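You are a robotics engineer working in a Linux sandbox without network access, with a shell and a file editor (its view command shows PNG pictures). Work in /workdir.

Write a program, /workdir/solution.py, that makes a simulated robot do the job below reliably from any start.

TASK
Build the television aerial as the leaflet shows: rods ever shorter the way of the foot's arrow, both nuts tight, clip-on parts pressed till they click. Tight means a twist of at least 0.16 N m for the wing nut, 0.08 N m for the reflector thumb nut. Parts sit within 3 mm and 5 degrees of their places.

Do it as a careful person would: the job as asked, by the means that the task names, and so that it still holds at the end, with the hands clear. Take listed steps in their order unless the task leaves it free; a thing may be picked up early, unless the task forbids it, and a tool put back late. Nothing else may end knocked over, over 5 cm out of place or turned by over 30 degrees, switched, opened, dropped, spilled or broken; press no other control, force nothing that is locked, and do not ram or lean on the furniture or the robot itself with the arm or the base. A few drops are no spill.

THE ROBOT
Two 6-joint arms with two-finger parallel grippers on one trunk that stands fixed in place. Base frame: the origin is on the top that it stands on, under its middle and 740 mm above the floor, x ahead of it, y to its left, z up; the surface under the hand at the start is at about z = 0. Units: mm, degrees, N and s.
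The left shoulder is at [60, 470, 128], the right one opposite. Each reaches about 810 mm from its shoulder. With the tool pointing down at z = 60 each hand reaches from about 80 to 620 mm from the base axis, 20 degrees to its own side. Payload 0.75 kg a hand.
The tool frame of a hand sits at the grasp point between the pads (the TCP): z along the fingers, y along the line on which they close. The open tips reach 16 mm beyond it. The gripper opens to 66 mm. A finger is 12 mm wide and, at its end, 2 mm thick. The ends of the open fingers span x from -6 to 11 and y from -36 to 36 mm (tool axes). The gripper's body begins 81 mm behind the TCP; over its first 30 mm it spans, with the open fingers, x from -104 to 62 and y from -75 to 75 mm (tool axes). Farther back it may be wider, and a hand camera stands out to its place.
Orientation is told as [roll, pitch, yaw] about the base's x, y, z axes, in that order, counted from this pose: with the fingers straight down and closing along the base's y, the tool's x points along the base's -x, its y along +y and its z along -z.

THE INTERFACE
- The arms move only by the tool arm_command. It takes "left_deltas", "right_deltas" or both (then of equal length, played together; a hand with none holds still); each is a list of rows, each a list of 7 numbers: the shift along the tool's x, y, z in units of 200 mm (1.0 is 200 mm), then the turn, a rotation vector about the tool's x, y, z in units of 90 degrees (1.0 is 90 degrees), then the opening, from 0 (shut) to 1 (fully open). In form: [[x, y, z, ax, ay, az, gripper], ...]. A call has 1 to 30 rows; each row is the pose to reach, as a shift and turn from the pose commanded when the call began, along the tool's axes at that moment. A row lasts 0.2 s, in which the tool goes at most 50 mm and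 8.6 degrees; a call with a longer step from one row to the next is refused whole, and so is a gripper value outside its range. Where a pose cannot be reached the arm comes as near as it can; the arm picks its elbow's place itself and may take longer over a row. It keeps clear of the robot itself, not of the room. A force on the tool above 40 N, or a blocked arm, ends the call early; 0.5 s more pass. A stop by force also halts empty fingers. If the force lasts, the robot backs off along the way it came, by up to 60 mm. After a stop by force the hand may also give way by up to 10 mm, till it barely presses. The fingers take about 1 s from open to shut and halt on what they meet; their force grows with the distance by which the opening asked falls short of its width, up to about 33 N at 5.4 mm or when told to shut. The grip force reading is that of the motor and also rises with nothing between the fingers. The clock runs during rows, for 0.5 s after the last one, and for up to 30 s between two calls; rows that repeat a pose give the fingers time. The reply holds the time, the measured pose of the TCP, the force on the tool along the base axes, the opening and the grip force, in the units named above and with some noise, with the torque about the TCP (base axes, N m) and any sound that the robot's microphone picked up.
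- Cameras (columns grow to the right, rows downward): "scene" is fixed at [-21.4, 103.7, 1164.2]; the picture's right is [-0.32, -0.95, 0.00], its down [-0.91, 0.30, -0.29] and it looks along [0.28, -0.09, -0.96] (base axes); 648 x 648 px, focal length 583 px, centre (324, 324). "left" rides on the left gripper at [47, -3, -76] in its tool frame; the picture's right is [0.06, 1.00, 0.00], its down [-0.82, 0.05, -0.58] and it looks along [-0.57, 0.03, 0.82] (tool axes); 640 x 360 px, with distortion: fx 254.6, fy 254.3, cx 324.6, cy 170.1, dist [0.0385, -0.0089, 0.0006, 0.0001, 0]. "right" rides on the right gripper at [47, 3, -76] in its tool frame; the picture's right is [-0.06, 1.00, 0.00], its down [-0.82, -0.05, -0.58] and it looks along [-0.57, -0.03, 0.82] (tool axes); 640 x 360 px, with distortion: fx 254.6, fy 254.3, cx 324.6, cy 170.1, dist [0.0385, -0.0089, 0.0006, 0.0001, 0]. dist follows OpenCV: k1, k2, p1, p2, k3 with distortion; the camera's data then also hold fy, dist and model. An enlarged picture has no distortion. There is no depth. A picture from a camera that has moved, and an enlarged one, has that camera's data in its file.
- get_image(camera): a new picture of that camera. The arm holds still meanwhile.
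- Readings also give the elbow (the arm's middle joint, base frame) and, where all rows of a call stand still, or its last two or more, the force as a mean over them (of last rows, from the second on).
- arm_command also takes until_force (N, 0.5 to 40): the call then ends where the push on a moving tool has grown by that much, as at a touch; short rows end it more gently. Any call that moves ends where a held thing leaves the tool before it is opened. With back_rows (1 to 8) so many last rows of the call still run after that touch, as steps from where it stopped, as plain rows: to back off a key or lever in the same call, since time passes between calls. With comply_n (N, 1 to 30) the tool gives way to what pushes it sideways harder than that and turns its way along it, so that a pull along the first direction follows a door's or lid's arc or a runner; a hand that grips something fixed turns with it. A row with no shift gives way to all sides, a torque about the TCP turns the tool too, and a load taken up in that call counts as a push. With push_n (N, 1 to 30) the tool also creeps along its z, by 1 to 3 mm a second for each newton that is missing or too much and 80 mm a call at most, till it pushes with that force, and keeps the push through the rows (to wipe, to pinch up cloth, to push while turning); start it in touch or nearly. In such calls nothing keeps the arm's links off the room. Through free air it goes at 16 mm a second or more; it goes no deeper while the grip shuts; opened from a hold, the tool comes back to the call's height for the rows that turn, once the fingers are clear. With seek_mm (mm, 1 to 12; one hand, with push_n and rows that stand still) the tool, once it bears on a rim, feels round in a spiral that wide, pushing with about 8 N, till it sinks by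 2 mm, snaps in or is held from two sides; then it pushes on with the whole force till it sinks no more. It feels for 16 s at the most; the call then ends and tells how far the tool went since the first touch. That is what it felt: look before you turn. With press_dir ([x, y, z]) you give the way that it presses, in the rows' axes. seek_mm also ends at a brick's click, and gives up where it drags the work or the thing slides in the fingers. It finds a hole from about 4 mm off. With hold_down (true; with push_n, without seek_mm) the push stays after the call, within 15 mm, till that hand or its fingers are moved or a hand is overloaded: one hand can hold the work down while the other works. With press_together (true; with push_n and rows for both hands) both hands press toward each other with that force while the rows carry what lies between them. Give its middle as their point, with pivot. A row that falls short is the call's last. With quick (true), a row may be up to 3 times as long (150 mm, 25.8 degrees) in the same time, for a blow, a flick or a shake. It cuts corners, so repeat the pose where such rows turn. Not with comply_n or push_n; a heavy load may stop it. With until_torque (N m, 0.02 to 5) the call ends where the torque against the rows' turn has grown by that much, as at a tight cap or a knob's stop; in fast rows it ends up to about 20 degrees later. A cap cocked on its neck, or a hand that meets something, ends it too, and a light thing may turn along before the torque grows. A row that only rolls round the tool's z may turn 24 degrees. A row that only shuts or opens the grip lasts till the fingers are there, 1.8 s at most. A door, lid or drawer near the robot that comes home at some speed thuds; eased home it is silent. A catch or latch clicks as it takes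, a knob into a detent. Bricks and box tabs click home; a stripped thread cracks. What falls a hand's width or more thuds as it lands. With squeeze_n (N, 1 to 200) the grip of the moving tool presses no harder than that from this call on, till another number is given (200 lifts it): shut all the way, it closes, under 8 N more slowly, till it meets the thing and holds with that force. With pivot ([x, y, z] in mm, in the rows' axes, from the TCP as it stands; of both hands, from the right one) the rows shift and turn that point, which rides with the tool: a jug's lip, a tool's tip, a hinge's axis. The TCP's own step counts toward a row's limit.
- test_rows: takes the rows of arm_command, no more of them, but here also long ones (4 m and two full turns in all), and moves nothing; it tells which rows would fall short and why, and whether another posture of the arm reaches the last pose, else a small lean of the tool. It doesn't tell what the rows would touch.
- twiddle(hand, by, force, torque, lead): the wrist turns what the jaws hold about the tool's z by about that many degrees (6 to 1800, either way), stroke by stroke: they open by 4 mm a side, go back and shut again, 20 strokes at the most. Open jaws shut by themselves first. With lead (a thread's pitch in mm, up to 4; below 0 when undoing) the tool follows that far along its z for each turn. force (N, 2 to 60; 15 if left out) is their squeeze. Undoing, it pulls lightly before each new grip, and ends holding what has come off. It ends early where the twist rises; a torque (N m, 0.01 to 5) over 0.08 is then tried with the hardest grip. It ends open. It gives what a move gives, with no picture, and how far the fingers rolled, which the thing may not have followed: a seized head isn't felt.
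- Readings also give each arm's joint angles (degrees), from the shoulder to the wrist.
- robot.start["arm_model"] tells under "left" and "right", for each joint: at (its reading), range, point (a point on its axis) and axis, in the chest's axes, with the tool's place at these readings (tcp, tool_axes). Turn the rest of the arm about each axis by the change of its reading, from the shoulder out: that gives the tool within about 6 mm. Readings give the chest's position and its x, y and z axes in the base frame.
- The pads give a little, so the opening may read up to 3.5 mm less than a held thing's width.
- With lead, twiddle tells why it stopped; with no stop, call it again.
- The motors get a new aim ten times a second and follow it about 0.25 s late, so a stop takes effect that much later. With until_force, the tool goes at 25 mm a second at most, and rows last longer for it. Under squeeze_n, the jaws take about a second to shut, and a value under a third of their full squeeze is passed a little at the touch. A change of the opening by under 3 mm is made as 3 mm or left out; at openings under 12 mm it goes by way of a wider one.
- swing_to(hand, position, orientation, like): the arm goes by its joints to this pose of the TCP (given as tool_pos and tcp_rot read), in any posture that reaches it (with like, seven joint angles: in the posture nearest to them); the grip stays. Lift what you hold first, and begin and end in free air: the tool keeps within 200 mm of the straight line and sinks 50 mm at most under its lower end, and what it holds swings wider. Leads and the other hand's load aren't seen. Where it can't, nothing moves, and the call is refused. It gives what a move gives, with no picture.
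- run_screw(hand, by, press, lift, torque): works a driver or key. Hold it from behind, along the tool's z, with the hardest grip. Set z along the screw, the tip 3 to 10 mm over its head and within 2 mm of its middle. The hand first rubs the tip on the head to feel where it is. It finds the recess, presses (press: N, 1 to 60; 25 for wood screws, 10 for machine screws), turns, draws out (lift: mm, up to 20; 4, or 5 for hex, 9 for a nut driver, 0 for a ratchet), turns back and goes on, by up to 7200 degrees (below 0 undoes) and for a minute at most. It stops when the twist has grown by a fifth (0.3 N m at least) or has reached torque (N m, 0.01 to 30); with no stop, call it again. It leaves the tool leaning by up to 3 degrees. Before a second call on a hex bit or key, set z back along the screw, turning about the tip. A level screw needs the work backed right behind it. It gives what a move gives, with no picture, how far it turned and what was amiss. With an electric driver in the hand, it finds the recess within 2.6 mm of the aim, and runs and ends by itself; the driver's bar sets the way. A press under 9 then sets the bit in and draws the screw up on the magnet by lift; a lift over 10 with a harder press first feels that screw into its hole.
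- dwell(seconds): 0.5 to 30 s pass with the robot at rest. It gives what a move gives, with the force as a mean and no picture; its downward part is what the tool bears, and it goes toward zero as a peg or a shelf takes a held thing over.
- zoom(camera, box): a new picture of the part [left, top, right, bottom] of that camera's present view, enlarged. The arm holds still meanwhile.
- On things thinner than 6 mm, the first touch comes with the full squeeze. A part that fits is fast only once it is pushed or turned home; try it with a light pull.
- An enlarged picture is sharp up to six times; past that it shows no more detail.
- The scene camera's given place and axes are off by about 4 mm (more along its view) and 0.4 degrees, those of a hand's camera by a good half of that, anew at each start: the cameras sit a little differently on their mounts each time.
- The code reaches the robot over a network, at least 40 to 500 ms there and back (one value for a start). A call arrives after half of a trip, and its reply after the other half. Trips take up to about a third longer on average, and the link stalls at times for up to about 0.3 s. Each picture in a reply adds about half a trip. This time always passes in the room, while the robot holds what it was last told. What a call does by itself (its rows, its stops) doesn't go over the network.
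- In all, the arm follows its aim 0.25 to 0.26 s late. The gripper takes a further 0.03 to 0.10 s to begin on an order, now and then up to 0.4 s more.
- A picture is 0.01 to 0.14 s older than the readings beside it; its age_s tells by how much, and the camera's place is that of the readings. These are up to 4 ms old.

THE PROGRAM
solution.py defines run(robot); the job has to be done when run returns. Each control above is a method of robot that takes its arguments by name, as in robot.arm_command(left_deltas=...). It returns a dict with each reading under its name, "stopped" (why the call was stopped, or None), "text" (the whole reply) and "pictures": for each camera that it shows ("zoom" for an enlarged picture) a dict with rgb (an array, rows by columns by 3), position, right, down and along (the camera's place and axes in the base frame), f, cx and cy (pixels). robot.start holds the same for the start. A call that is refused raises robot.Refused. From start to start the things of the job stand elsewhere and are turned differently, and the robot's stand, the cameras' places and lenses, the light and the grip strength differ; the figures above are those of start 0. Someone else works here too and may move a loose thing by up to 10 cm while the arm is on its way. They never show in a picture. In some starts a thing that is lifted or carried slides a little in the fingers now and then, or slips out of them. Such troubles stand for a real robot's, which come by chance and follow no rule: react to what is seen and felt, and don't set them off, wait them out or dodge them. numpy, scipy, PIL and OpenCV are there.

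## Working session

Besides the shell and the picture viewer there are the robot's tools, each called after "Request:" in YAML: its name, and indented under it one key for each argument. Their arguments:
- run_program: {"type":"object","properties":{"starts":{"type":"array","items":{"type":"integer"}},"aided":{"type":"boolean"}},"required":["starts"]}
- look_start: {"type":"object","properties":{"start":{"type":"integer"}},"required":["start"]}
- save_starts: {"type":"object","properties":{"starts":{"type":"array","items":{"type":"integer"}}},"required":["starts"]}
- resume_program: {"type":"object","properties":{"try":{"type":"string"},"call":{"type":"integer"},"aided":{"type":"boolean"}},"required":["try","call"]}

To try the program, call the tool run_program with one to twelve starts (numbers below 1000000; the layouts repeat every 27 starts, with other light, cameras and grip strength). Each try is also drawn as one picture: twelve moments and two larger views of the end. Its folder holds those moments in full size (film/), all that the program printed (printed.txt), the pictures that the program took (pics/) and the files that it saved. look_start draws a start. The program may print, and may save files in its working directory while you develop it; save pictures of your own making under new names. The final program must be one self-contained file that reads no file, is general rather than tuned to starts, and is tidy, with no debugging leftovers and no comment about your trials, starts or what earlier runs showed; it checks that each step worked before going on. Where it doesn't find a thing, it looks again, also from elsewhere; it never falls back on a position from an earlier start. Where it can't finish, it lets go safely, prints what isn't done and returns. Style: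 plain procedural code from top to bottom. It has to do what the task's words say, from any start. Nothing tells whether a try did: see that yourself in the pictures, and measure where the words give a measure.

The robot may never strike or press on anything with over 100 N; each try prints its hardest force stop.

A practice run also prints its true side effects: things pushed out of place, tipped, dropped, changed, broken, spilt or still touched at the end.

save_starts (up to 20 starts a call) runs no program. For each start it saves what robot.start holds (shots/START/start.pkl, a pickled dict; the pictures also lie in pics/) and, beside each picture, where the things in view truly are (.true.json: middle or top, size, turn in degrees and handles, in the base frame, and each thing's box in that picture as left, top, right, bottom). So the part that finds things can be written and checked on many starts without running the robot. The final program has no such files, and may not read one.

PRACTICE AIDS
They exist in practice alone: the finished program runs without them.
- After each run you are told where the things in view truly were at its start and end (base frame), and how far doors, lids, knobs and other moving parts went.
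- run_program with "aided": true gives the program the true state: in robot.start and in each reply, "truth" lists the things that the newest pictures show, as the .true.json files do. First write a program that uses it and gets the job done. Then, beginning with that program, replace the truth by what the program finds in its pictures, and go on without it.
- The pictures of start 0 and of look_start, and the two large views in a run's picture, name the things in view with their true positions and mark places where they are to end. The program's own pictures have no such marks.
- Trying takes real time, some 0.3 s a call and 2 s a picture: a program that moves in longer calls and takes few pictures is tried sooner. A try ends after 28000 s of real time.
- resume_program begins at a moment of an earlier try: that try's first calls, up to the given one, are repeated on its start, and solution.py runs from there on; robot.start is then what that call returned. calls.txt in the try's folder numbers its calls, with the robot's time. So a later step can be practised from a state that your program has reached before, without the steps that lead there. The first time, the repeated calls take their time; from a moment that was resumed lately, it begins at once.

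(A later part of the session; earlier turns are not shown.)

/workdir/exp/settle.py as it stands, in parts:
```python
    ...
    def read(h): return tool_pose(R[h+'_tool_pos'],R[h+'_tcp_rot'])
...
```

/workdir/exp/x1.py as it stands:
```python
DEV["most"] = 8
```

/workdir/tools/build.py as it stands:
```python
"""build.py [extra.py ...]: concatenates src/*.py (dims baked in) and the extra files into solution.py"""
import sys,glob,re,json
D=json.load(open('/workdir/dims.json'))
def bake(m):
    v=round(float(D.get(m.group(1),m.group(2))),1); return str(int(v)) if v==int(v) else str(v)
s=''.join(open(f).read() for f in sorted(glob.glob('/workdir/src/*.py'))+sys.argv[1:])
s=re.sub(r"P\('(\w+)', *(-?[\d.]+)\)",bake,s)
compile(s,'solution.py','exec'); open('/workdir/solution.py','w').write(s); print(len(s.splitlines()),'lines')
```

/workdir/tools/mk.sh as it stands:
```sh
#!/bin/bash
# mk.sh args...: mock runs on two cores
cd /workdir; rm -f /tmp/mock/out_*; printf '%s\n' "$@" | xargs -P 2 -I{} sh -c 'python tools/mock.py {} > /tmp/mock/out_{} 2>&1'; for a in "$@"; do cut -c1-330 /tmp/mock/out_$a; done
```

```bash
cd /workdir && cat src/85_measure.py src/88_handle.py
```

```text
# ---------------------------------------------------------------- measuring from close by

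def shows(view, body):
    local = apply(inv(view["camera"]["T"]), middle(body))
    off = np.abs(project(view, local) - view["size"] / 2) - view["size"] / 2
    return local[2] < body["shape"]["radius"] or off.max() * local[2] < 1.3 * body["shape"]["radius"] * view["f"]


def unknowns(cameras, bodies, loose):
    """The poses that a fit to these cameras' views may change, and what is known of them beforehand."""
    held, nodes, ties = [arm["held"] for arm in ARM.values()], [], []
    for hand, camera in cameras.items():
        arm = ARM[hand]
        nodes.append(camera)
        ties.append(tie(None, camera, 1.5, 0.4, expected(camera)))
        if arm["held"]:
            pads = {"T": camera["T"] @ inv(arm["mount"]) @ pose(PAD)}
            nodes += [pads, WORLD[arm["held"]]]
            ties += [tie(camera, pads, (2, 0.5, 2), (2, 6, 2)), tie(pads, nodes[-1], 0.01, 0.01)]
    for name, body in WORLD.items():
        if name == loose:
            ties.append(tie(WORLD[STEPS[name][0]], body, 3, (4, 4, 15), body["seat"]) if name in FITTED else resting_tie(name))
        elif name == "foot":
            ties.append(tie(None, body, (1.0, 1.0, 0.02), (0.02, 0.02, 0.5)))
        elif name in FITTED:
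            ties.append(tie(WORLD[STEPS[name][0]], body, 0.3, 1.0 if name == "mast" else 0.6, body["seat"]))
        elif name not in held and any(body is b for b in bodies):
            ties.append(tie(None, body, 0.8, min(2, 50 / body["shape"]["radius"])))
        else:
            continue
        nodes.append(body)
    return nodes, ties


def supports(matches, cameras, subjects):
    """How well each camera's views bear out each list of bodies that they show."""
    groups = [[m for m in matches if m["view"]["camera"] is camera and any(m["body"] is body for body in bodies)]
              for camera in cameras for bodies in subjects]
    return [support(group) for group in groups if sum(len(m["weight"]) for m in group) > 50] or [0.0]


def observe(views, loose=None, search=0.0):
    """Corrects the hands' poses and grips by the views, and the pose of one loose part; with both hands' views, the aerial's too.

    The last view of each hand is a wide one. Gives the weakest support of these things."""
    cameras = {view["camera"]["hand"]: view["camera"] for view in views}
    wide = list({view["camera"]["hand"]: view for view in views}.values())
    bodies = [body for body in WORLD.values() if any(shows(view, body) for view in views)]
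    subjects = [[WORLD[name]] for name in (loose, *(ARM[hand]["held"] for hand in cameras)) if name]
    subjects += [[WORLD[name] for name in FITTED if name != loose]] * (len(cameras) == 2)
    nodes, ties = unknowns(cameras, bodies, loose)
    starts, results = [dict(node) for node in nodes], []
    for stages in ([(views, search)], [(wide, 4), (views, 1.5)], [(views, 0 if search else 3)], [(wide, 12), (views, 3)]):
        for node, start in zip(nodes, starts):
            node["T"] = start["T"]
        for some, reach in stages:
            _, matches = fit(some, bodies, nodes, ties, WORLD.values(), reach, rounds=(12, 7, 4, 3), most=500)
        shares = supports(matches, cameras.values(), subjects)
        results.append((np.mean(shares) + 0.5 * support(matches), min(shares), [dict(node) for node in nodes]))
        if min(shares) > 0.7:
            break
    _, weakest, ends = max(results, key=lambda result: result[0])
    for node, start, end in zip(nodes, starts, ends):
        node.update(end)
        if "shape" in node and not any(node is body for group in subjects for body in group):
            node["T"] = start["T"]
    if loose and len(cameras) == 1:
        body = WORLD[loose]
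        body["T"] = max(body["T"], laid_down(body["T"], body["shape"], views[0]["camera"]["T"][:3, 3], 25), key=lambda T: T[2, 3])
    for hand, camera in cameras.items():
        arm = ARM[hand]
        tool = camera["T"] @ inv(arm["mount"])
        arm["trim"] = tool @ inv(modelled_pose(hand, arm["q"], arm["model"]))
        if arm["held"]:
            arm["grip"] = inv(tool) @ WORLD[arm["held"]]["T"]
        update_pose(hand)
        if weakest < 0.5 and not arm["held"]:
            POOR_EYES.append(camera["T"][:3, 3])
    return weakest


def resting_tie(name):
    """A part that lies nearly flat on one level lies quite flat there."""
    body = WORLD[name]
    T, upward = body["T"], np.argmax(np.abs(body["T"][2, :3]))
    axis, points = T[:3, upward] * np.sign(T[2, upward]), apply(T, body["shape"]["probes"])
    ground = support_height(points[points[:, 2] < points[:, 2].min() + 9])
    if name == "mast" or axis[2] < np.cos(np.radians(8 if body["shape"]["radius"] < 60 else 2)) or np.ptp(ground) > 1:
        return rest_tie(body)
    flat = pose(middle(body), rot(np.cross(axis, EZ), np.degrees(np.arccos(min(axis[2], 1))))) @ pose(-middle(body)) @ T
    rise = ground[0] - lowest(body_at(flat, body["shape"]))
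    up = np.arange(3) == upward
    return tie(None, body, np.where(up, 0.4, 6), np.where(up, 10, 0.5), shifted(flat, rise * EZ)) if abs(rise) < 3 else rest_tie(body)


def part_views(camera, body):
    """Enlarged views that cover the part, and last a wide one."""
    shape = body["shape"]
    length = shape["high"] - shape["low"]
    count = int(length.max() / 110) + 1
    steps = (np.arange(count) - (count - 1) / 2)[:, None] * np.eye(3)[np.argmax(length)] * length.max() / count
    size = np.linalg.norm(length) + 25 if count == 1 else 130
    aims = [aim for aim in apply(body["T"], shape["centre"] + steps) if unit(apply(inv(camera["T"]), aim))[2] > 0.62]
    return [hand_view(camera, aim, size) for aim in aims] + [hand_view(camera, middle(body), max(260, 2.3 * shape["radius"]))]


def like_before(name, T, before):
    """Of the poses in which the part looks as at T, the nearest to the one before; a round one has its x axis level."""
    turn = 180 if name == "wing nut" else STEPS[name][2] if name in STEPS else 360
    if name in ROUND:
        x = np.cross(T[:3, 2], EZ) if abs(T[2, 2]) < 0.9 else before[:3, 0]
        T = frame(T[:3, 3], np.cross(T[:3, 2], x), T[:3, 2])
    return min((T @ pose(R=rot(EZ, angle)) for angle in range(0, 360, max(turn, 180))), key=lambda twin: gap(twin, before)[1])


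def face(name):
    """Brings a free hand's camera to where it sees a loose part well. Gives that hand, or None."""
    body = WORLD[name]
    aim, far = middle(body), 170 + 0.45 * body["shape"]["radius"]
    points = apply(body["T"], body["shape"]["probes"][::1 + len(body["shape"]["probes"]) // 50])
    for distances, elevations, margin in (((far, far + 50), (65, 50), 30), ((far - 35, far + 20, far + 110), (85, 68, 50, 35), 14)):
        for hand in sorted(HANDS, key=lambda hand: np.linalg.norm(aim - SHOULDER[hand])):
            if go_and_look(hand, aim, distances, elevations, points, margin):
                return hand
    return None


def inspect(name):
    """Looks from close by at where a loose part is thought to lie. Tells whether it may be there."""
    body, known, hand = WORLD[name], standing(name), face(name)
    if hand is None:
        return True
    aim, before, views = middle(body), body["T"], part_views(hand_camera(hand), body)
    whole, small = views[0] if len(views) == 2 else views[-1], body["shape"]["radius"] < 50
    observe(views, name, search=4)
    if name == "boom":
        body["T"] = best_twin(views[:-1], body, known)
        observe(views, name)
    if name != "boom" or body["support"] < 0.6:
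        first, found = dict(body), recognise([whole], name, [(whole, apply(before, LOOKS[name][1]))], known, also=[before, body["T"]])
        body["T"] = found["T"]
        observe(views, name)
        if first["support"] > body["support"] + (0.12 if small else -0.03):
            body.update(first)
        enough = 0.75 if name == "clamp" else 0.64 if small else 0.5
        if body["support"] < (0.8 if found["colour"] < 0.25 < found["shown"] else enough):
            del WORLD[name]
            look_for([dict(views[-1], area=(aim - 170, aim + 170))], [name])
            return False
    body["T"] = like_before(name, body["T"], before)
    body.pop("score", None)
    return True


def in_doubt(names):
    """Those of the parts that have not been found, or only so faintly that they may be some other small shiny thing."""
    return [name for name in names if name not in WORLD or name in ("clamp", "wing nut") and WORLD[name].get("score", 2) < 1.03]


def search(names):
    """Looks all over the bench for those of the parts that are in doubt: with the fixed camera, and then with the hands'."""
    if in_doubt(names):
        for hand in HANDS:
            rest(hand)
        look_for([dict(scene_view(), area=(BENCH.min(0), BENCH.max(0)))], in_doubt(names))
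    for x, y in itertools.product((60, 230, 400), range(-680, 600, 170)):
        hand, aim = "left" if y > 0 else "right", np.array([x, y, 10.0])
        if in_doubt(names) and go_and_look(hand, aim, (250, 320), (75, 55)):
            look_for([dict(hand_view(hand_camera(hand), aim, 260), area=(aim - 200, aim + 200))], in_doubt(names))


def follow_aerial(view):
    """Finds what has been built again, as one rigid thing that may have been pushed along the bench."""
    parts, foot, results = [WORLD[name] for name in FITTED], WORLD["foot"], []
    before = foot["T"]
    for yaw, search in ((0, 0), (0, 30), (-5, 30), (5, 30), (-10, 30), (10, 30)):
        foot["T"] = before @ pose(R=rot(EZ, yaw))
        for name in FITTED[1:]:
            WORLD[name]["T"] = WORLD[STEPS[name][0]]["T"] @ WORLD[name]["seat"]
        ties = [tie(None, foot, (30, 30, 0.02), (0.02, 0.02, 8))] + [tie(foot, part, 0.05, 0.05) for part in parts[1:]]
        fit([view], parts, parts if search else [], ties, WORLD.values(), search, rounds=(9, 6, 3) if search else (3,))
        share = sum(part["matched"] * part["seen"] for part in parts) / (1 + sum(part["seen"] for part in parts))
        results.append((share - 0.1 * bool(search), [part["T"] for part in parts]))
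    for part, T in zip(parts, max(results, key=lambda result: result[0])[1]):
        part["T"] = T


def take_stock():
    """Checks with the fixed camera that all things lie as they are thought to, and looks for those that do not."""
    for hand in HANDS:
        rest(hand)
    view, unlike = dict(scene_view(), area=(BENCH.min(0), BENCH.max(0))), {}
    follow_aerial(view)
    for name in [name for name in STEPS if name in WORLD and "seat" not in WORLD[name]]:
        body = judge([view], name, WORLD[name]["T"], standing(name))
        if body["shown"] > 0.6 and body["edges"] + 0.5 * body["colour"] < 0.75:
            unlike[name] = WORLD.pop(name)
    look_for([view], missing())
    WORLD.update({**unlike, **WORLD})


def locate(name):
    """Makes sure of how a loose part lies now, unless it has just been measured on the aerial."""
    if "seat" in WORLD.get(name, ()):
        return
    for _ in range(8):
        search([name])
        if name not in WORLD:
            break
        place = middle(WORLD[name])
        if inspect(name):
            return
        REJECTED.append((name, place))
    REJECTED.clear()
    if not found_on_aerial(name):
        raise Trouble(f"the {name} is not to be found")


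def station(hand, aim, subjects, coming=()):
    """Takes the free hand to where its camera sees the subjects round the aim well, and from aside of the other one."""
    obstacles = [*WORLD.values(), *fixtures(), *arm_bodies(OTHER[hand]), *coming]
    screens = [*WORLD.values(), *arm_bodies(OTHER[hand])]
    other = unit((ARM[OTHER[hand]]["T"] @ ARM[OTHER[hand]]["mount"])[:3, 3] * [1, 1, 0] - aim * [1, 1, 0])
    groups = [apply(body["T"], body["shape"]["probes"]) for body in subjects]
    groups = [points[np.argsort(np.linalg.norm(points - aim, axis=1))[:90:2]] for points in groups]
    worth, ranked = {}, []
    for order, T in enumerate(viewpoints(hand, aim, (180, 230, 290), (15, 28, 42))):
        eye = (T @ ARM[hand]["mount"])[:3, 3]
        key = tuple(np.round(eye))
        if key not in worth:
            seen = min(in_sight(eye, points, screens).mean() for points in groups)
            aside = 1 - (unit((eye - aim) * [1, 1, 0]) @ other) ** 2
            busy = hidden(np.array([aim + 3 * (aim - eye)]), aim, WORLD["leaflet"], 0)[0]
            worth[key] = ((0.05 + seen) * (0.4 + aside) * (1.4 - unit(eye - aim)[2]) / (100 + np.linalg.norm(eye - aim))
                          * 0.6 ** busy * 0.4 ** letdowns(eye))
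        ranked.append((worth[key] / (1 + order / 1000), T))
    ranked.sort(key=lambda entry: -entry[0])
    travel_to_any(hand, (T for _, T in ranked if hand_fits(hand, T, FULL_WIDTH, obstacles, 25, 25)))


def close_views(aim):
    return [hand_view(camera, aim, size) for camera in map(hand_camera, HANDS) for size in (60, 210)]


# ---------------------------------------------------------------- taking, putting down and fitting

def pad_point(hand):
    return apply(ARM[hand]["T"], PAD)


def grips(hand):
    """Whether the fingers are as far apart as the part is wide."""
    return -6.2 < ARM[hand]["width"] - ARM[hand]["hold"]["width"] < 3


def check_grip(hand):
    if not grips(hand):
        raise Trouble(f"the {ARM[hand]['held']} is not in the fingers")


def skim(hand, tool):
    """Lowers fingertips that are just over the bench till they touch it, so that they get hold of a thin edge that lies on it."""
    height = min(map(lowest, finger_bodies(tool, ARM[hand]["opening"]))) - support_height(pad_point(hand)[None])[0]
    if height < 2.2:
        move(hand, shifted(tool, -(height + 3.0) * EZ), 1.5, free=False)


def pick_up(name, stop):
    hold, body, opening = stop["hold"], WORLD[name], stop["opening"]
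    hand, before = hold["hand"], body["T"]
    arm, above = ARM[hand], drawn_back(before @ hold["T"])
    wide = FULL_WIDTH if hand_fits(hand, above, FULL_WIDTH, standing() + fixtures(), 8) else opening
    set_fingers(hand, min(wide, arm["opening"]))
    travel(hand, above)
    set_fingers(hand, wide)
    body.pop("seat", None)
    observe(part_views(hand_camera(hand), body), name, search=4)
    if body["support"] < 0.5 or gap(before, body["T"])[0] > 10:
        body["T"] = before
        raise Trouble(f"the {name} does not lie as it did")
    body["T"] = like_before(name, body["T"], before)
    if clearance(finger_bodies(body["T"] @ hold["T"], opening - 2), standing(name), 0) < -1:
        raise Trouble(f"there is no room for the fingers at the {name}")
    set_fingers(hand, opening)
    arm.update(taken=dict(stop, T=body["T"]), hold=hold, among=opening)
    tool = body["T"] @ hold["T"]
    settle(hand, tool @ pose(-16 * EZ), (2.0, 1.5, 4.0))
    if np.abs(settle(hand, tool, (1.5, 1.5, 1.1), free=False)).max() > 2.8:
        raise Trouble(f"the fingers do not get to the {name}")
    if name == "wing nut" and abs(body["T"][2, 0]) > 0.15:
        skim(hand, tool)
    set_fingers(hand, 0, squeeze_n=SOFT.get(name, 200))
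    arm.update(held=name, grip=inv(hold["T"]))
    body.pop("group", None)
    check_grip(hand)
    move(hand, shifted(tool, stop["out"]), 4.0)
    check_grip(hand)
    camera = hand_camera(hand)
    observe([hand_view(camera, pad_point(hand), size) for size in (60, 220)], search=3)


def farthest_move(hand, shift, pace):
    """Shifts the hand by as much of this as it can reach."""
    ends = [shifted(ARM[hand]["T"], share * shift) for share in np.linspace(1, 0, 9)]
    move(hand, next((T for T in ends if joint_room(joints_for(hand, T)) > -2), ends[-1]), pace)


def let_go(hand, opening):
    """Opens the fingers and draws the hand back along them."""
    arm = ARM[hand]
    arm["held"] = None
    set_fingers(hand, opening, squeeze_n=200)
    arm["among"] = None
    ends = [arm["T"] @ pose(-back * EZ) for back in (45, 35, 28)]
    end = next((T for T in ends if hand_fits(hand, T, opening, standing() + fixtures(), 4)), drawn_back(arm["T"]))
    farthest_move(hand, end[:3, 3] - arm["T"][:3, 3], 5.0)


def put_down(hand, stop):
    arm, name = ARM[hand], ARM[hand]["held"]
    tool = stop["T"] @ stop["hold"]["T"]
    tool = shifted(tool, EZ * (lowest(body_at(stop["T"], SHAPES[name])) - lowest(body_at(tool @ arm["grip"], SHAPES[name]))))
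    travel(hand, shifted(tool, stop["out"]))
    check_grip(hand)
    move(hand, shifted(tool, -1.5 * EZ), 2.5, free=False)
    WORLD[name]["T"] = stop["T"]
    let_go(hand, stop["opening"])


def fetch(name, fitting, waiting=()):
    """Takes the part, by way of the bench if need be, till it can be brought where it is to go. Gives the stop there.

    Parts that are in its way are put aside first; the waiting ones are those that it is itself in the way of."""
    for _ in range(9):
        locate(name)
        blocking = in_the_way(name, waiting) if len(waiting) < 3 else []
        if blocking:
            put_aside(blocking[0], (*waiting, name))
            continue
        leg = plan(name, fitting)
        if leg is None:
            WORLD[name].pop("seat", None)
            raise Trouble(f"there is no way to take the {name}")
        SHUNNED[name] += [leg["index"] - leg["index"] % len(LEANS) + (leg["index"] + k) % len(LEANS) for k in (-1, 0, 1)]
        pick_up(name, leg["from"])
        if leg["last"]:
            return leg["to"]
        put_down(leg["to"]["hold"]["hand"], leg["to"])
        del SHUNNED[name][-3:]
    raise Trouble(f"the {name} does not come to lie as it should")


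def put_aside(name, waiting=()):
    stop = fetch(name, False, waiting)
    put_down(stop["hold"]["hand"], stop)
    del SHUNNED[name][-3:]
    locate(name)


def empty_hand(hand):
    """After trouble: puts back what is still held, and takes the fingers out from among things."""
    arm, name = ARM[hand], ARM[hand]["held"]
    if name and grips(hand) and not posture_is_free(hand, arm["q"], 4):
        farthest_move(hand, 35 * EZ, 4.0)
    if name and grips(hand):
        put_down(hand, arm["taken"])
    elif name or arm["among"]:
        let_go(hand, max(arm["among"], arm["width"] + 4))
        if name:
            WORLD[name]["T"] = laid_down(WORLD[name]["T"], SHAPES[name], middle(WORLD[name]) + EZ)


def over_place(hand, turn, height):
    """The tool's pose that has the held part so high over its place."""
    arm = ARM[hand]
    return place_of(arm["held"], turn) @ pose(height * EZ) @ inv(arm["grip"])


def offset(name, turn):
    """Where the part is, as seen from its place."""
    return inv(place_of(name, turn)) @ WORLD[name]["T"]


def beside_place(hand, turn):
    """A pose of the tool a little over and beside the place, from which its camera sees where the part is to go."""
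    arm, name = ARM[hand], ARM[hand]["held"]
    parent, _, _, entry = STEPS[name]
    aim, points = apply(place_of(name), entry * EZ), apply(WORLD[parent]["T"], SHAPES[parent]["probes"])
    points = points[np.argsort(np.linalg.norm(points - aim, axis=1))[:120:2]]
    over, obstacles, options = over_place(hand, turn, entry + 14), standing() + fixtures(), []
    for mm, angle in [(0, 0), *itertools.product((14, 26), range(0, 360, 45))]:
        T = shifted(over, mm * rot(EZ, angle) @ EX)
        load = [body_at(T @ arm["grip"], SHAPES[name])]
        if hand_fits(hand, T, arm["width"], obstacles, 7, 9) and clearance(load, obstacles, 7) >= 7:
            seen = seen_share(hand, T, arm["width"], points, load + [WORLD[n] for n in FITTED])
            options.append((seen - mm / 250 - max(12 - joint_room(joints_for(hand, T)), 0) / 20, T))
    return max(options, key=lambda option: option[0], default=(0, over))[1]


def watch(hand, turn):
    """Takes the other hand to where it sees the held part and its place."""
    name = ARM[hand]["held"]
    parent, _, _, entry = STEPS[name]
    seated = over_place(hand, turn, 0)
    coming = finger_bodies(seated, FULL_WIDTH) + [body_at(seated, PALM), body_at(place_of(name, turn), SHAPES[name])]
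    station(OTHER[hand], apply(place_of(name), entry * EZ), [WORLD[name], WORLD[parent]], coming)


def take_aim(hand, turn):
    """Measures with both cameras how the held part stands to its place, and brings it over that."""
    name = ARM[hand]["held"]
    entry = STEPS[name][3]
    for _ in range(5):
        before, aim = ARM[hand]["grip"], (apply(place_of(name), entry * EZ) + apply(WORLD[name]["T"], (entry - 14) * EZ)) / 2
        if observe(close_views(aim), search=5) < 0.5:
            watch(hand, turn)
        elif max(gap(before, ARM[hand]["grip"])) < 2.5:
            break
    else:
        raise Trouble(f"the {name} and its place are not to be made out")
    settle(hand, over_place(hand, turn, entry + 9), (1.5, 1.5, 4))
    check_grip(hand)


def lower_into_place(hand, turn, enough):
    """Lowers the part gently till it is no more than so high over its place, lifting it a little where it catches."""
    name, caught, aside, drift = ARM[hand]["held"], 0, np.zeros(3), np.zeros(3)
    height = entry = STEPS[name][3]
    take_aim(hand, turn)
    while caught < 16:
        move(hand, shifted(over_place(hand, turn, max(height - 7, enough - 6)), aside), 1.5, free=False)
        check_grip(hand)
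        if not enough <= offset(name, turn)[2, 3] <= height - 2.5:
            observe(close_views(apply(place_of(name), entry * EZ)), search=3)
        reached = offset(name, turn)[2, 3]
        if reached < enough:
            return
        if reached > height - 2.5:
            caught += 1
            miss = (WORLD[name]["T"] - place_of(name))[:3, 3] * [1, 1, 0]
            drift = np.clip(drift + 0.4 * (miss - aside - drift), -1.2, 1.2)
            aside = 0.08 * caught * rot(EZ, 137.5 * caught) @ EX - drift
            if caught % 4 == 0 and reached > entry - 4:
                move(hand, over_place(hand, turn, entry + 14), 4.0)
                move(hand, beside_place(hand, turn), 4.0)
                take_aim(hand, turn)
            else:
                move(hand, shifted(over_place(hand, turn, reached + 4), aside), 3.0)
        height = min(reached, height)
    raise Trouble(f"the {name} does not go into its place")
```

```bash
cd /workdir && cat src/89_fasten.py; cat exp/harness.py
```

```text
# ---------------------------------------------------------------- pressing home and screwing down

CLICKING = ("mast", "dipole", "lid", "cap", *RODS)
NUTS = {"wing nut": 0.8, "thumb nut": 0.7}   # the pitch of each one's thread
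# For turning a nut or pushing on a part: how high over its place the fingertips start, and how far apart they are.
TOUCHES = {"wing nut": (3.5, 46), "thumb nut": (6.5, 23), "mast": (101, 24), "boom": (4, 56), "dipole": (12, 4),
           "lid": (8, 26), "cap": (23, 4), **{colour: (18, 4) for colour in RODS}}


def bearing(hand, newtons):
    """What to add to the joints' command so that the fingertips bear straight down with that force."""
    poses = pose_for(hand, ARM[hand]["q"] + np.vstack([np.zeros(6), np.eye(6)]))
    heights = poses[:, 2] @ np.r_[PAD, 1]
    return newtons * (heights[0] - heights[1:]) * np.degrees(np.degrees(0.001)) / STIFFNESS


def clicks_due(name):
    """How many clicks are still to come in this step: its part's own, and one for each part that has popped off."""
    return (name in CLICKING) + RIG["heard"].count("pop") - RIG["heard"].count("snap")


def press(hand, name):
    """Bears down ever harder till there is a click, and eases off to a light touch, lest the part be pulled off again.

    With the part in the fingers it stops short of the force limit, and of pushing them down along the part."""
    arm, due, top = ARM[hand], clicks_due(name), pad_point(hand)[2]
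    touching = command_for(hand, arm["q"], np.tanh(30 * bearing(hand, 1)))
    for newtons in range(6, 31 if arm["held"] else 39, 4):
        if clicks_due(name) < due or arm["held"] and (np.linalg.norm(arm["force"]) > 29 or top - pad_point(hand)[2] > 8):
            break
        play(hand, [touching + bearing(hand, newtons + rise) for rise in (-2, 0, 0)])
    arm["goal"] = arm["q"]
    play(hand, list(np.linspace(arm["sent"], touching, 4)[1:]))


def swivelled(hand, q, degrees, point):
    """The posture with the hand rolled clockwise, in which the wrist keeps a point of the tool where it is at q."""
    rolled = q + np.eye(6)[5] * SIDE[hand] * degrees
    at = pose_for(hand, np.vstack([q, rolled, rolled + np.eye(6)[3:5]]))[:, :3] @ np.r_[point, 1]
    rolled[3:5] += np.linalg.lstsq((at[2:] - at[1]).T, at[0] - at[1])[0]
    return rolled


def swivel(hand, degrees, point, newtons=0):
    """Rolls the hand about a point between its pads, bearing down meanwhile; shoulder and elbow stay as they are."""
    arm = ARM[hand]
    postures = [swivelled(hand, arm["goal"], angle, point) for angle in np.linspace(0, degrees, int(abs(degrees) / 16) + 2)[1:]]
    ahead, arm["goal"] = arm["sent"] - arm["goal"], postures[-1]
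    commands = [q + ahead + bearing(hand, newtons) for q in postures]
    play(hand, commands + ([postures[-1] + ahead] if newtons else []), quick=True)


def touching_poses(name, stroke):
    """Hands and poses of the tool over a fitted part's place from which it can roll through the stroke, the best first."""
    height, opening = TOUCHES[name]
    place, obstacles, any_way = place_of(name), standing(name) + fixtures(), name in ROUND or opening < 10
    wings = np.degrees(rotvec(inv(place) @ WORLD[name]["T"])[2]) if name in NUTS else 90
    yaws = range(0, 360, 15) if any_way else wings + np.array([0, 180, -12, 12, 168, 192])
    leans = [(0, 0), *itertools.product(range(4, 25 if any_way else 9, 4), range(0, 360, 30))]
    holds = np.array([pose(height * EZ, rot(rot(EZ, azimuth) @ EX, lean) @ rot(EZ, yaw) @ FINGERS_DOWN) @ pose(-PAD)
                      for lean, azimuth in leans for yaw in yaws])
    rolls = pose(PAD) @ joint_turn(2, np.linspace(0, stroke, 7)) @ pose(-PAD)
    strokes = holds[:, None] @ rolls
    slant = np.degrees(np.arccos(-holds[:, 2, 2])) + 100 * np.abs(strokes[:, :, 2, 1]).max(1)
    options = []
    for hand in HANDS:
        qs = joints_for(hand, place @ strokes)
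        room = np.minimum(joint_room(qs).min(1), joint_room(joints_for(hand, drawn_back(place @ holds))))
        for i in np.flatnonzero((room > 0.5) & (np.abs(qs[:, -1, 5] - qs[:, 0, 5]) < stroke + 30)):
            options.append((slant[i] + np.maximum(12 - room[i], 0) + np.linalg.norm(pad_point(hand) - place[:3, 3]) / 15, hand, i))
    for _, hand, i in sorted(options):
        if all(hand_fits(hand, place @ T, opening, obstacles, 1.0, 3) for T in strokes[i, [0, 6, 3, 1, 5, 2, 4]]):
            yield hand, holds[i]


def reach_part(name, stroke):
    """Brings a hand's fingertips round a nut or over a part, while the other hand watches. Gives that hand, or None."""
    height, opening = TOUCHES[name]
    for hand, hold in itertools.islice(touching_poses(name, stroke), 8):
        set_fingers(hand, min(max(opening, 23), ARM[hand]["opening"]))
        if try_travel(hand, drawn_back(place_of(name) @ hold), 100):
            aim, tool = apply(place_of(name), height * EZ), place_of(name) @ hold
            set_fingers(hand, max(opening, 23))
            ARM[hand]["among"] = opening
            coming = finger_bodies(tool, FULL_WIDTH) + [body_at(tool, TURNING_PALM)]
            station(OTHER[hand], aim, [WORLD[name], WORLD[STEPS[name][0]]], coming)
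            observe(close_views(aim), search=4)
            set_fingers(hand, opening)
            settle(hand, place_of(name) @ hold, (2, 2, 1.5) if name in NUTS else (1.3, 1.3, 3))
            return hand
    return None


def seat_height(name):
    return WORLD[name]["seat"][2, 3] - STEPS[name][1][2]


def turn_nut(name, degrees, stroke, pace, squeeze, firm):
    """Turns a nut stroke by stroke, by so many degrees or till the twist has been firm in two grips out of three.

    Gives the twist in N m that it has borne in two of the last grips."""
    hand, point, angle, peaks = reach_part(name, stroke), PAD - 4 * EZ, 0, [0, 0, 0]
    if hand is None:
        raise Trouble(f"no hand can turn the {name}")
    arm, body, opening = ARM[hand], WORLD[name], TOUCHES[name][1]
    while degrees > 0 and np.median(peaks[-3:]) < firm:
        set_fingers(hand, opening, squeeze_n=200)
        if angle > stroke - 24:
            swivel(hand, -angle, point)
            angle = 0
        if np.abs(settle(hand, pose_for(hand, arm["goal"]), (2.5, 2.5, 1.7))).max() > 2.8:
            break
        set_fingers(hand, 0, squeeze_n=squeeze)
        peaks.append(0)
        while angle < stroke and peaks[-1] < firm and 8 < arm["width"] < 19:
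            step = min(pace if peaks[-2] < firm else 12, stroke - angle)
            swivel(hand, step, point, 4 * (seat_height(name) > STEPS[name][3] - 3))
            angle, degrees, peaks[-1] = angle + step, degrees - step, max(peaks[-1], -arm["torque"] @ arm["T"][:3, 2])
            height = max(seat_height(name) - NUTS[name] * step / 360, 0)
            body["seat"] = pose(STEPS[name][1] + height * EZ, body["seat"][:3, :3] @ rot(EZ, -step))
        if not 8 < arm["width"] < 19:
            break
    let_go(hand, opening)
    return sorted(peaks[-6:])[-2]


def best_start(name, views, starts, mm, degrees):
    """Fits a part that is on the aerial from each of these poses on, and keeps the one that the views bear out best."""
    body, results = WORLD[name], []
    for start in starts:
        body["T"] = start
        fit(views, [body], [body], [tie(None, body, mm, degrees)], WORLD.values(), rounds=(10, 6, 4), most=120)
        results.append(dict(body))
    body.update(max(results, key=lambda result: result["support"] * min(result["seen"] / 60, 1)))


def measure_seat(name, astray):
    """Measures how a part that has been put on stands to its place; one that may be astray is sought further round it."""
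    body, parent = WORLD[name], WORLD[STEPS[name][0]]
    views = close_views(apply(place_of(name), STEPS[name][3] * EZ))
    body["T"] = parent["T"] @ body["seat"]
    observe(views, name, search=4)
    seated, yaws = parent["T"] @ pose(STEPS[name][1], body["seat"][:3, :3]), range(0, 180, 15) if name == "wing nut" else [0]
    starts = [body["T"]] + [seated @ pose(height * EZ, rot(EZ, yaw)) for yaw in yaws for height in (0, 2.5, 5)]
    best_start(name, views, starts, 1.2, (2, 2, 8))
    if astray and body["support"] < 0.7:
        dice, tilt = np.random.default_rng(len(POOR_EYES)), min(12, 400 / body["shape"]["radius"])
        starts = [body["T"]] + [seated @ pose((x, 0, 1)) for x in range(-36, 37, 2)]
        starts += [seated @ pose(dice.uniform(0, STEPS[name][3] + 2) * EZ) @ small_pose(
            dice.normal(size=6) * [3, 3, 0, tilt, tilt, 60 if name == "wing nut" else tilt]) for _ in range(60)]
        best_start(name, views, starts, 6, 15)
    body["seat"] = inv(parent["T"]) @ body["T"]
    observe(views, name)
    body["seat"] = inv(parent["T"]) @ body["T"]
    return inv(place_of(name)) @ like_before(name, body["T"], place_of(name))


def look_again_at(name):
    for hand in HANDS:
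        station(hand, apply(place_of(name), STEPS[name][3] * EZ), [WORLD[name], WORLD[STEPS[name][0]]])
    return measure_seat(name, True)


def found_on_aerial(name):
    """Looks for a lost part round its place on the aerial."""
    if STEPS[name][0] not in FITTED:
        return False
    WORLD[name] = body_at(place_of(name), SHAPES[name], seat=pose(STEPS[name][1]))
    FITTED.append(name)
    try:
        look_again_at(name)
    finally:
        FITTED.remove(name)
        body = WORLD.pop(name)
    points = apply(body["T"], body["shape"]["probes"])
    if body["support"] > 0.6 and all(depth_outside(SHAPES[n], apply(inv(WORLD[n]["T"]), points)).min() > -2 for n in FITTED):
        WORLD[name] = body
    return name in WORLD


def sits_well(name, error, highest):
    body, askew = WORLD[name], np.degrees(np.linalg.norm(rotvec(error)[:2 if STEPS[name][2] < 180 else 3]))
    return body["support"] > 0.55 and np.hypot(*error[:2, 3]) < 2.4 and error[2, 3] < highest and askew < 4 + 50 / body["shape"]["radius"]


def check_seat(name, highest):
    """Gives how high a part sits over its place. If that is too high, or it is askew or gone, it counts as loose again."""
    body, seat = WORLD[name], WORLD[name]["seat"]
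    error = measure_seat(name, False)
    if not sits_well(name, error, highest):
        body["seat"] = seat
        take_stock()
        error = look_again_at(name)
    if sits_well(name, error, highest):
        return error[2, 3]
    FITTED.remove(name)
    if body["support"] <= 0.55:
        WORLD[name] = body_at(laid_down(body["T"], body["shape"], middle(body) + EZ), body["shape"])
    raise Trouble(f"the {name} does not sit in its place")


def tighten(name):
    """The thumb nut is run down in long, light strokes that lean past the reflector, and then made tight in short ones."""
    entry, height = STEPS[name][3], seat_height(name)
    if name == "wing nut":
        tight = turn_nut(name, 3600, 180, 45, 200, 0.36) > 0.3
    else:
        if height > 0.7:
            turn_nut(name, 360 * (height + 0.3) / NUTS[name], 80, 80, 12, np.inf)
            height = check_seat(name, entry + 1)
        tight = height < 1.0 and turn_nut(name, 360, 32, 16, 200, 0.2) > 0.145
    if check_seat(name, entry + 1) > 1.0 or not tight:
        raise Trouble(f"the {name} is not tight")


def press_home(name):
    """While a click is due, pushes from above on the step's part, and then on those that may have popped off."""
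    for part in [name, name] + FITTED[-2::-1] * ("pop" in RIG["heard"]):
        if clicks_due(name) > 0 and part in TOUCHES and part not in NUTS and (hand := reach_part(part, 0)):
            move(hand, shifted(pose_for(hand, ARM[hand]["goal"]), -8 * EZ), 1.5, free=False)
            press(hand, name)
            let_go(hand, TOUCHES[part][1])
            set_fingers(hand, max(TOUCHES[part][1], 23))
    if name in CLICKING and RIG["heard"].rfind("snap") <= RIG["heard"].rfind("pop"):
        FITTED.remove(name)
        raise Trouble(f"the {name} does not click")


def fit_part(name):
    stop = fetch(name, True)
    hand, entry = stop["hold"]["hand"], STEPS[name][3]
    turn = round(np.degrees(rotvec(inv(place_of(name)) @ stop["T"])[2]) / 30) * 30
    forget_trim(hand)
    travel(hand, beside_place(hand, turn))
    check_grip(hand)
    watch(hand, turn)
    lower_into_place(hand, turn, entry - 0.75 if name in NUTS else 2.8 if name in RODS else 4.0)
    if name in CLICKING and name not in SOFT:
        press(hand, name)
    height = offset(name, turn)[2, 3] if name in NUTS else 0
    FITTED.append(name)
    WORLD[name].update(seat=pose(STEPS[name][1] + height * EZ, rot(EZ, turn if name in ("boom", "wing nut") else 0)), group="aerial")
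    let_go(hand, stop["opening"])
    check_seat(name, entry + 1 if name in NUTS else 4.0 if name in CLICKING else 2.0)


# ================= development harness (not part of the final program)
import pickle, time, traceback, os, json, sys, functools
np.set_printoptions(precision=2, suppress=True, linewidth=200)
DEV = {"n": 0, "pic": 0}
LOG = open("log.txt", "w", buffering=1)
def log(*a): print(f"[{DEV['n']}]", *a, file=LOG)
TAPE = open("tape.pkl", "wb")
def keep(x): pickle.dump(x, TAPE); TAPE.flush()
def state():
    return dict(n=DEV["n"], world={k: {a: b for a, b in v.items() if a != "shape"} for k, v in WORLD.items()}, arm=ARM, scene={"T": SCENE["T"]},
                light=LIGHT, rejected=REJECTED, fitted=FITTED, heard=RIG['heard'], poor=POOR_EYES, shunned=SHUNNED)
_zoom, _make_view = zoom, make_view
def zoom(camera, box): r = _zoom(camera, box); r["call"] = DEV["n"]; return r
def make_view(picture, camera): return dict(_make_view(picture, camera), call=picture.get("call"))
class Proxy:
    def __init__(s, robot): s.r = robot; s.start = robot.start; s.Refused = robot.Refused
    def __getattr__(s, name):
        def call(**k):
            DEV["n"] += 1
            try: r = getattr(s.r, name)(**k)
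            except s.Refused as x: keep(("reply", DEV["n"], name, None)); log("   ! refused", name, str(x)[:150]); raise
            keep(("reply", DEV["n"], name, {a: b for a, b in r.items() if a not in ("pictures", "text")}))
            if name not in ("zoom", "get_image"):
                extra = {a: b for a, b in r.items() if not a.startswith(("left_", "right_", "chest", "left joints", "right joints", "every")) and a not in ("text", "pictures", "clock", "truth") and b}
                if extra: log("   !", name, str(extra)[:90 if name == "test_rows" else 600])
                DEV["text"] = r["text"]
            return r
        return call
def checkpoint(label):
    pickle.dump(dict(state(), scene=SCENE), open(f"ck_{label}.pkl".replace(" ", "_"), "wb"))
    log("checkpoint", label)
def restore(path, robot):
    d = pickle.load(open(path, "rb")); RIG["robot"] = robot
    WORLD.clear(); WORLD.update({k: dict(v, shape=SHAPES[k]) for k, v in d["world"].items()})
    for h in HANDS: ARM[h].clear(); ARM[h].update({"among": None, "hold": None, **d["arm"][h]})
    SCENE.update(d["scene"]); LIGHT.update(d["light"]); REJECTED[:] = d["rejected"]; FITTED[:] = d["fitted"]; DEV["n"] = d["n"]; RIG["heard"] = d.get("heard", ""); POOR_EYES[:] = d.get("poor", [])
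def drawn(view, bodies):
    im = (255 * (np.clip(view["image"][..., ::-1], 0, 255) / 255.) ** 0.7).astype(np.uint8).copy()
    for b in bodies:
        if shows(view, b):
            for u, v in np.round(outline(view, b, list(WORLD.values()), 1200)[1]).astype(int): im[v, u] = (255, 0, 255)
    return im
def brief(v):
    if isinstance(v, np.ndarray) and v.shape == (4, 4): return f"T{v[:3,3].round(1)}"
    if isinstance(v, dict) and "last" in v: return f"leg({brief(v['from'])} -> {brief(v['to'])} last {v['last']})"
    if isinstance(v, dict) and "opening" in v:
        T = v["T"] @ v["hold"]["T"]
        return f"{v['hold']['hand']} w{v['hold']['width']}/{v['opening']:.0f} at {v['T'][:3,3].round()} lean {np.degrees(np.arccos(-T[2,2])):.0f} up {v['T'][2,2]:.1f} out {v['out'][2]:.0f} q{joint_room(joints_for(v['hold']['hand'], T)):.0f}"
    if isinstance(v, dict): return "{..}"
    if isinstance(v, (list, tuple)) and len(v) and isinstance(v[0], (dict, np.ndarray)): return f"[{len(v)}]"
    return str(np.round(v, 2) if isinstance(v, (float, np.ndarray)) else v)
def traced(name):
    f = globals()[name]
    def g(*a, **k):
        if name == "search" and not in_doubt(a[0]): return
        if name in ("inspect", "search", "plan", "take_stock", "reach_part", "do_step"): keep(("enter", DEV["n"], name, a, state()))
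        log(">", name, *map(brief, [in_doubt(a[0])] if name == "search" else a), *(f"{x}={brief(y)}" for x, y in k.items()))
        try: r = f(*a, **k)
        except Trouble as e: log("<", name, "TROUBLE", e); raise
        if r is not None: log("<", name, brief(r))
        return r
    globals()[name] = g
_observe = observe
def observe(views, loose=None, search=0.0):
    for b in WORLD.values(): b["seen"] = 0
    old = {k: b["T"] for k, b in WORLD.items()}; tools = {h: ARM[h]["T"] for h in HANDS}; grips = {h: ARM[h].get("grip") for h in HANDS}
    keep(("observe", DEV["n"], [(v.get("call"), {a: v["camera"][a] for a in ("T", "hand", "q")}) for v in views], loose, search, state()))
    DEV["tried"] = []; weakest = _observe(views, loose, search)
    hands = sorted({v["camera"]["hand"] for v in views})
    log("  observe", f"Q{weakest:.2f}", "/".join(DEV["tried"]) if len(DEV["tried"]) > 1 else "", " ".join(f"{h} d{ARM[h]['T'][:3,3]-tools[h][:3,3]}/{gap(tools[h],ARM[h]['T'])[1]:.1f}" for h in hands),
        " ".join(f"{k}:{b['support']:.2f}x{b['seen']}" for k, b in WORLD.items() if b["seen"] and (k == loose or k in FITTED and len(hands) == 2 or any(k == ARM[h]["held"] for h in hands))),
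        f"moved {middle(WORLD[loose])-apply(old[loose],SHAPES[loose]['centre'])}/{gap(old[loose],WORLD[loose]['T'])[1]:.1f}" if loose else "")
    for h in hands:
        if ARM[h]["held"]:
            n = ARM[h]["held"]; e = ARM[h]["grip"] @ ARM[h]["hold"]["T"]
            log("     grip", apply(e, PAD) - PAD, np.degrees(rotvec(e)), "width", ARM[h]["width"])
    ims = [cv2.resize(drawn(v, WORLD.values()), (640, 358)) for v in views][:4]
    ims += [ims[0] * 0] * (len(ims) % 2)
    cv2.imwrite(f"o{DEV['n']:04d}.jpg", np.vstack([np.hstack(ims[i:i + 2]) for i in range(0, len(ims), 2)]))
    return weakest
_supports = supports
def supports(*a): r = _supports(*a); DEV["tried"].append(f"{100 * min(r):.0f}"); return r
_settle = settle
def settle(hand, T, within, free=True):
    n = DEV["n"]; r = _settle(hand, T, within, free)
    if DEV["n"] > n: log("  settle", DEV["n"] - n, "calls, miss", r, f"{gap(T, ARM[hand]['T'])[1]:.1f} bias", ARM[hand]["bias"], "F", ARM[hand]["force"])
    return r
_recognise = recognise
def recognise(views, name, *a, **k):
    r = _recognise(views, name, *a, **k)
    if r and k.get("also"): log("  recognise", name, {x: round(float(r[x]), 2) for x in ("score", "support", "colour", "shown")}, "off", np.round(gap(r["T"], k["also"][0]), 1))
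    return r
_offset = offset
def offset(name, turn):
    r = _offset(name, turn); log("  offset", name, r[:3, 3], np.degrees(rotvec(r))); return r
def finish():
    checkpoint("end")
    log("cpu", round(time.process_time())); print("calls", DEV["n"], "cpu", round(time.process_time()))
for _n in "inspect search plan pick_up put_down put_aside take_stock let_go lower_into_place press turn_nut reach_part do_step explored_route found_on_aerial".split(): traced(_n)
_travel_to_any = travel_to_any
def travel_to_any(hand, poses):
    r = _travel_to_any(hand, poses)
    if not r: log("  NOWHERE", sys._getframe(1).f_code.co_name, hand)
    return r
_measure_seat = measure_seat
def measure_seat(name, astray):
    r = _measure_seat(name, astray); log("  SEAT", name, astray, r[:3, 3], np.degrees(rotvec(r)), f"{WORLD[name]['support']:.2f}"); return r
_follow_aerial = follow_aerial
def follow_aerial(view):
    T = WORLD["foot"]["T"]; _follow_aerial(view); log("  AERIAL moved", np.round(gap(T, WORLD["foot"]["T"]), 1), f"{WORLD['foot']['matched']:.2f}")
_play = play
def play(hand, commands, **options):
    _play(hand, commands, **options)
    who = sys._getframe(1).f_code.co_name; a = ARM[hand]
    if who == "press": log("    press F", a["force"], "z", pad_point(hand).round(1), "w", a["width"])
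    if who == "swivel" and a["opening"] == 0: DEV.setdefault("tw", []).append(f"{-a['torque'] @ a['T'][:3, 2]:.2f}"); DEV["w"] = a["width"]
    if who == "swivel" and a["opening"] > 0 and len(DEV.get("tw", [])) > 17: log("    twist", *DEV.pop("tw"), "pad", pad_point(hand).round(1), DEV["w"])
_let_go = let_go
def let_go(hand, opening):
    if DEV.get("tw"): log("    twist", *DEV.pop("tw"), "pad", pad_point(hand).round(1))
    _let_go(hand, opening)
def attempt(what, step, *arguments):
    try:
        step(*arguments)
    except Exception as trouble:
        log("FAILED", what, trouble); print(f"[{DEV['n']}] {what}: {trouble}")
        if not isinstance(trouble, Trouble): traceback.print_exc(limit=-2); traceback.print_exc(file=LOG)
        DEV["fails"] = DEV.get("fails", 0) + 1; checkpoint(f"fail{DEV['fails']}")
        if DEV["fails"] > DEV.get("most", 9): raise KeyboardInterrupt
        return False
    if step in (do_step, prepare) and not (what == 'survey' and len(FITTED) > 1): checkpoint(what); DEV.setdefault("done", []).append(what)
    if what == DEV.get("last"): raise KeyboardInterrupt
    return True
_run = run
def run(robot):
    global connect, prepare, do_step
    if os.path.exists("/workdir/resume.txt"):
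        connect = lambda robot: restore(open("/workdir/resume.txt").read().strip(), robot)
        prepare = lambda: empty_hands()
        step = do_step
        do_step = lambda name, tries: None if name in FITTED and not (name in NUTS and name == FITTED[-1] and (tries or DEV.get("retighten"))) else step(name, tries)
    try: _run(Proxy(robot))
    except KeyboardInterrupt: print("given up after", FITTED[-1])
    finish()
```

```bash
cd /workdir && echo 'DEV["most"] = 14' > exp/x1.py && python tools/build.py exp/harness.py exp/x1.py && python -c "import ast;ast.parse(open('solution.py').read())" && tools/mk.sh 0 6; ls resume.txt
```

```text
2880 lines
--- 0
calls 741 cpu 84 picks 19 aside [] nowhere [] explored 2 hits {}
--- 6
calls 782 cpu 95 picks 21 aside [] nowhere [] explored 0 hits {('right', None, 'board', 'pick_up'): -2.8}ls: cannot access 'resume.txt': No such file or directory
```

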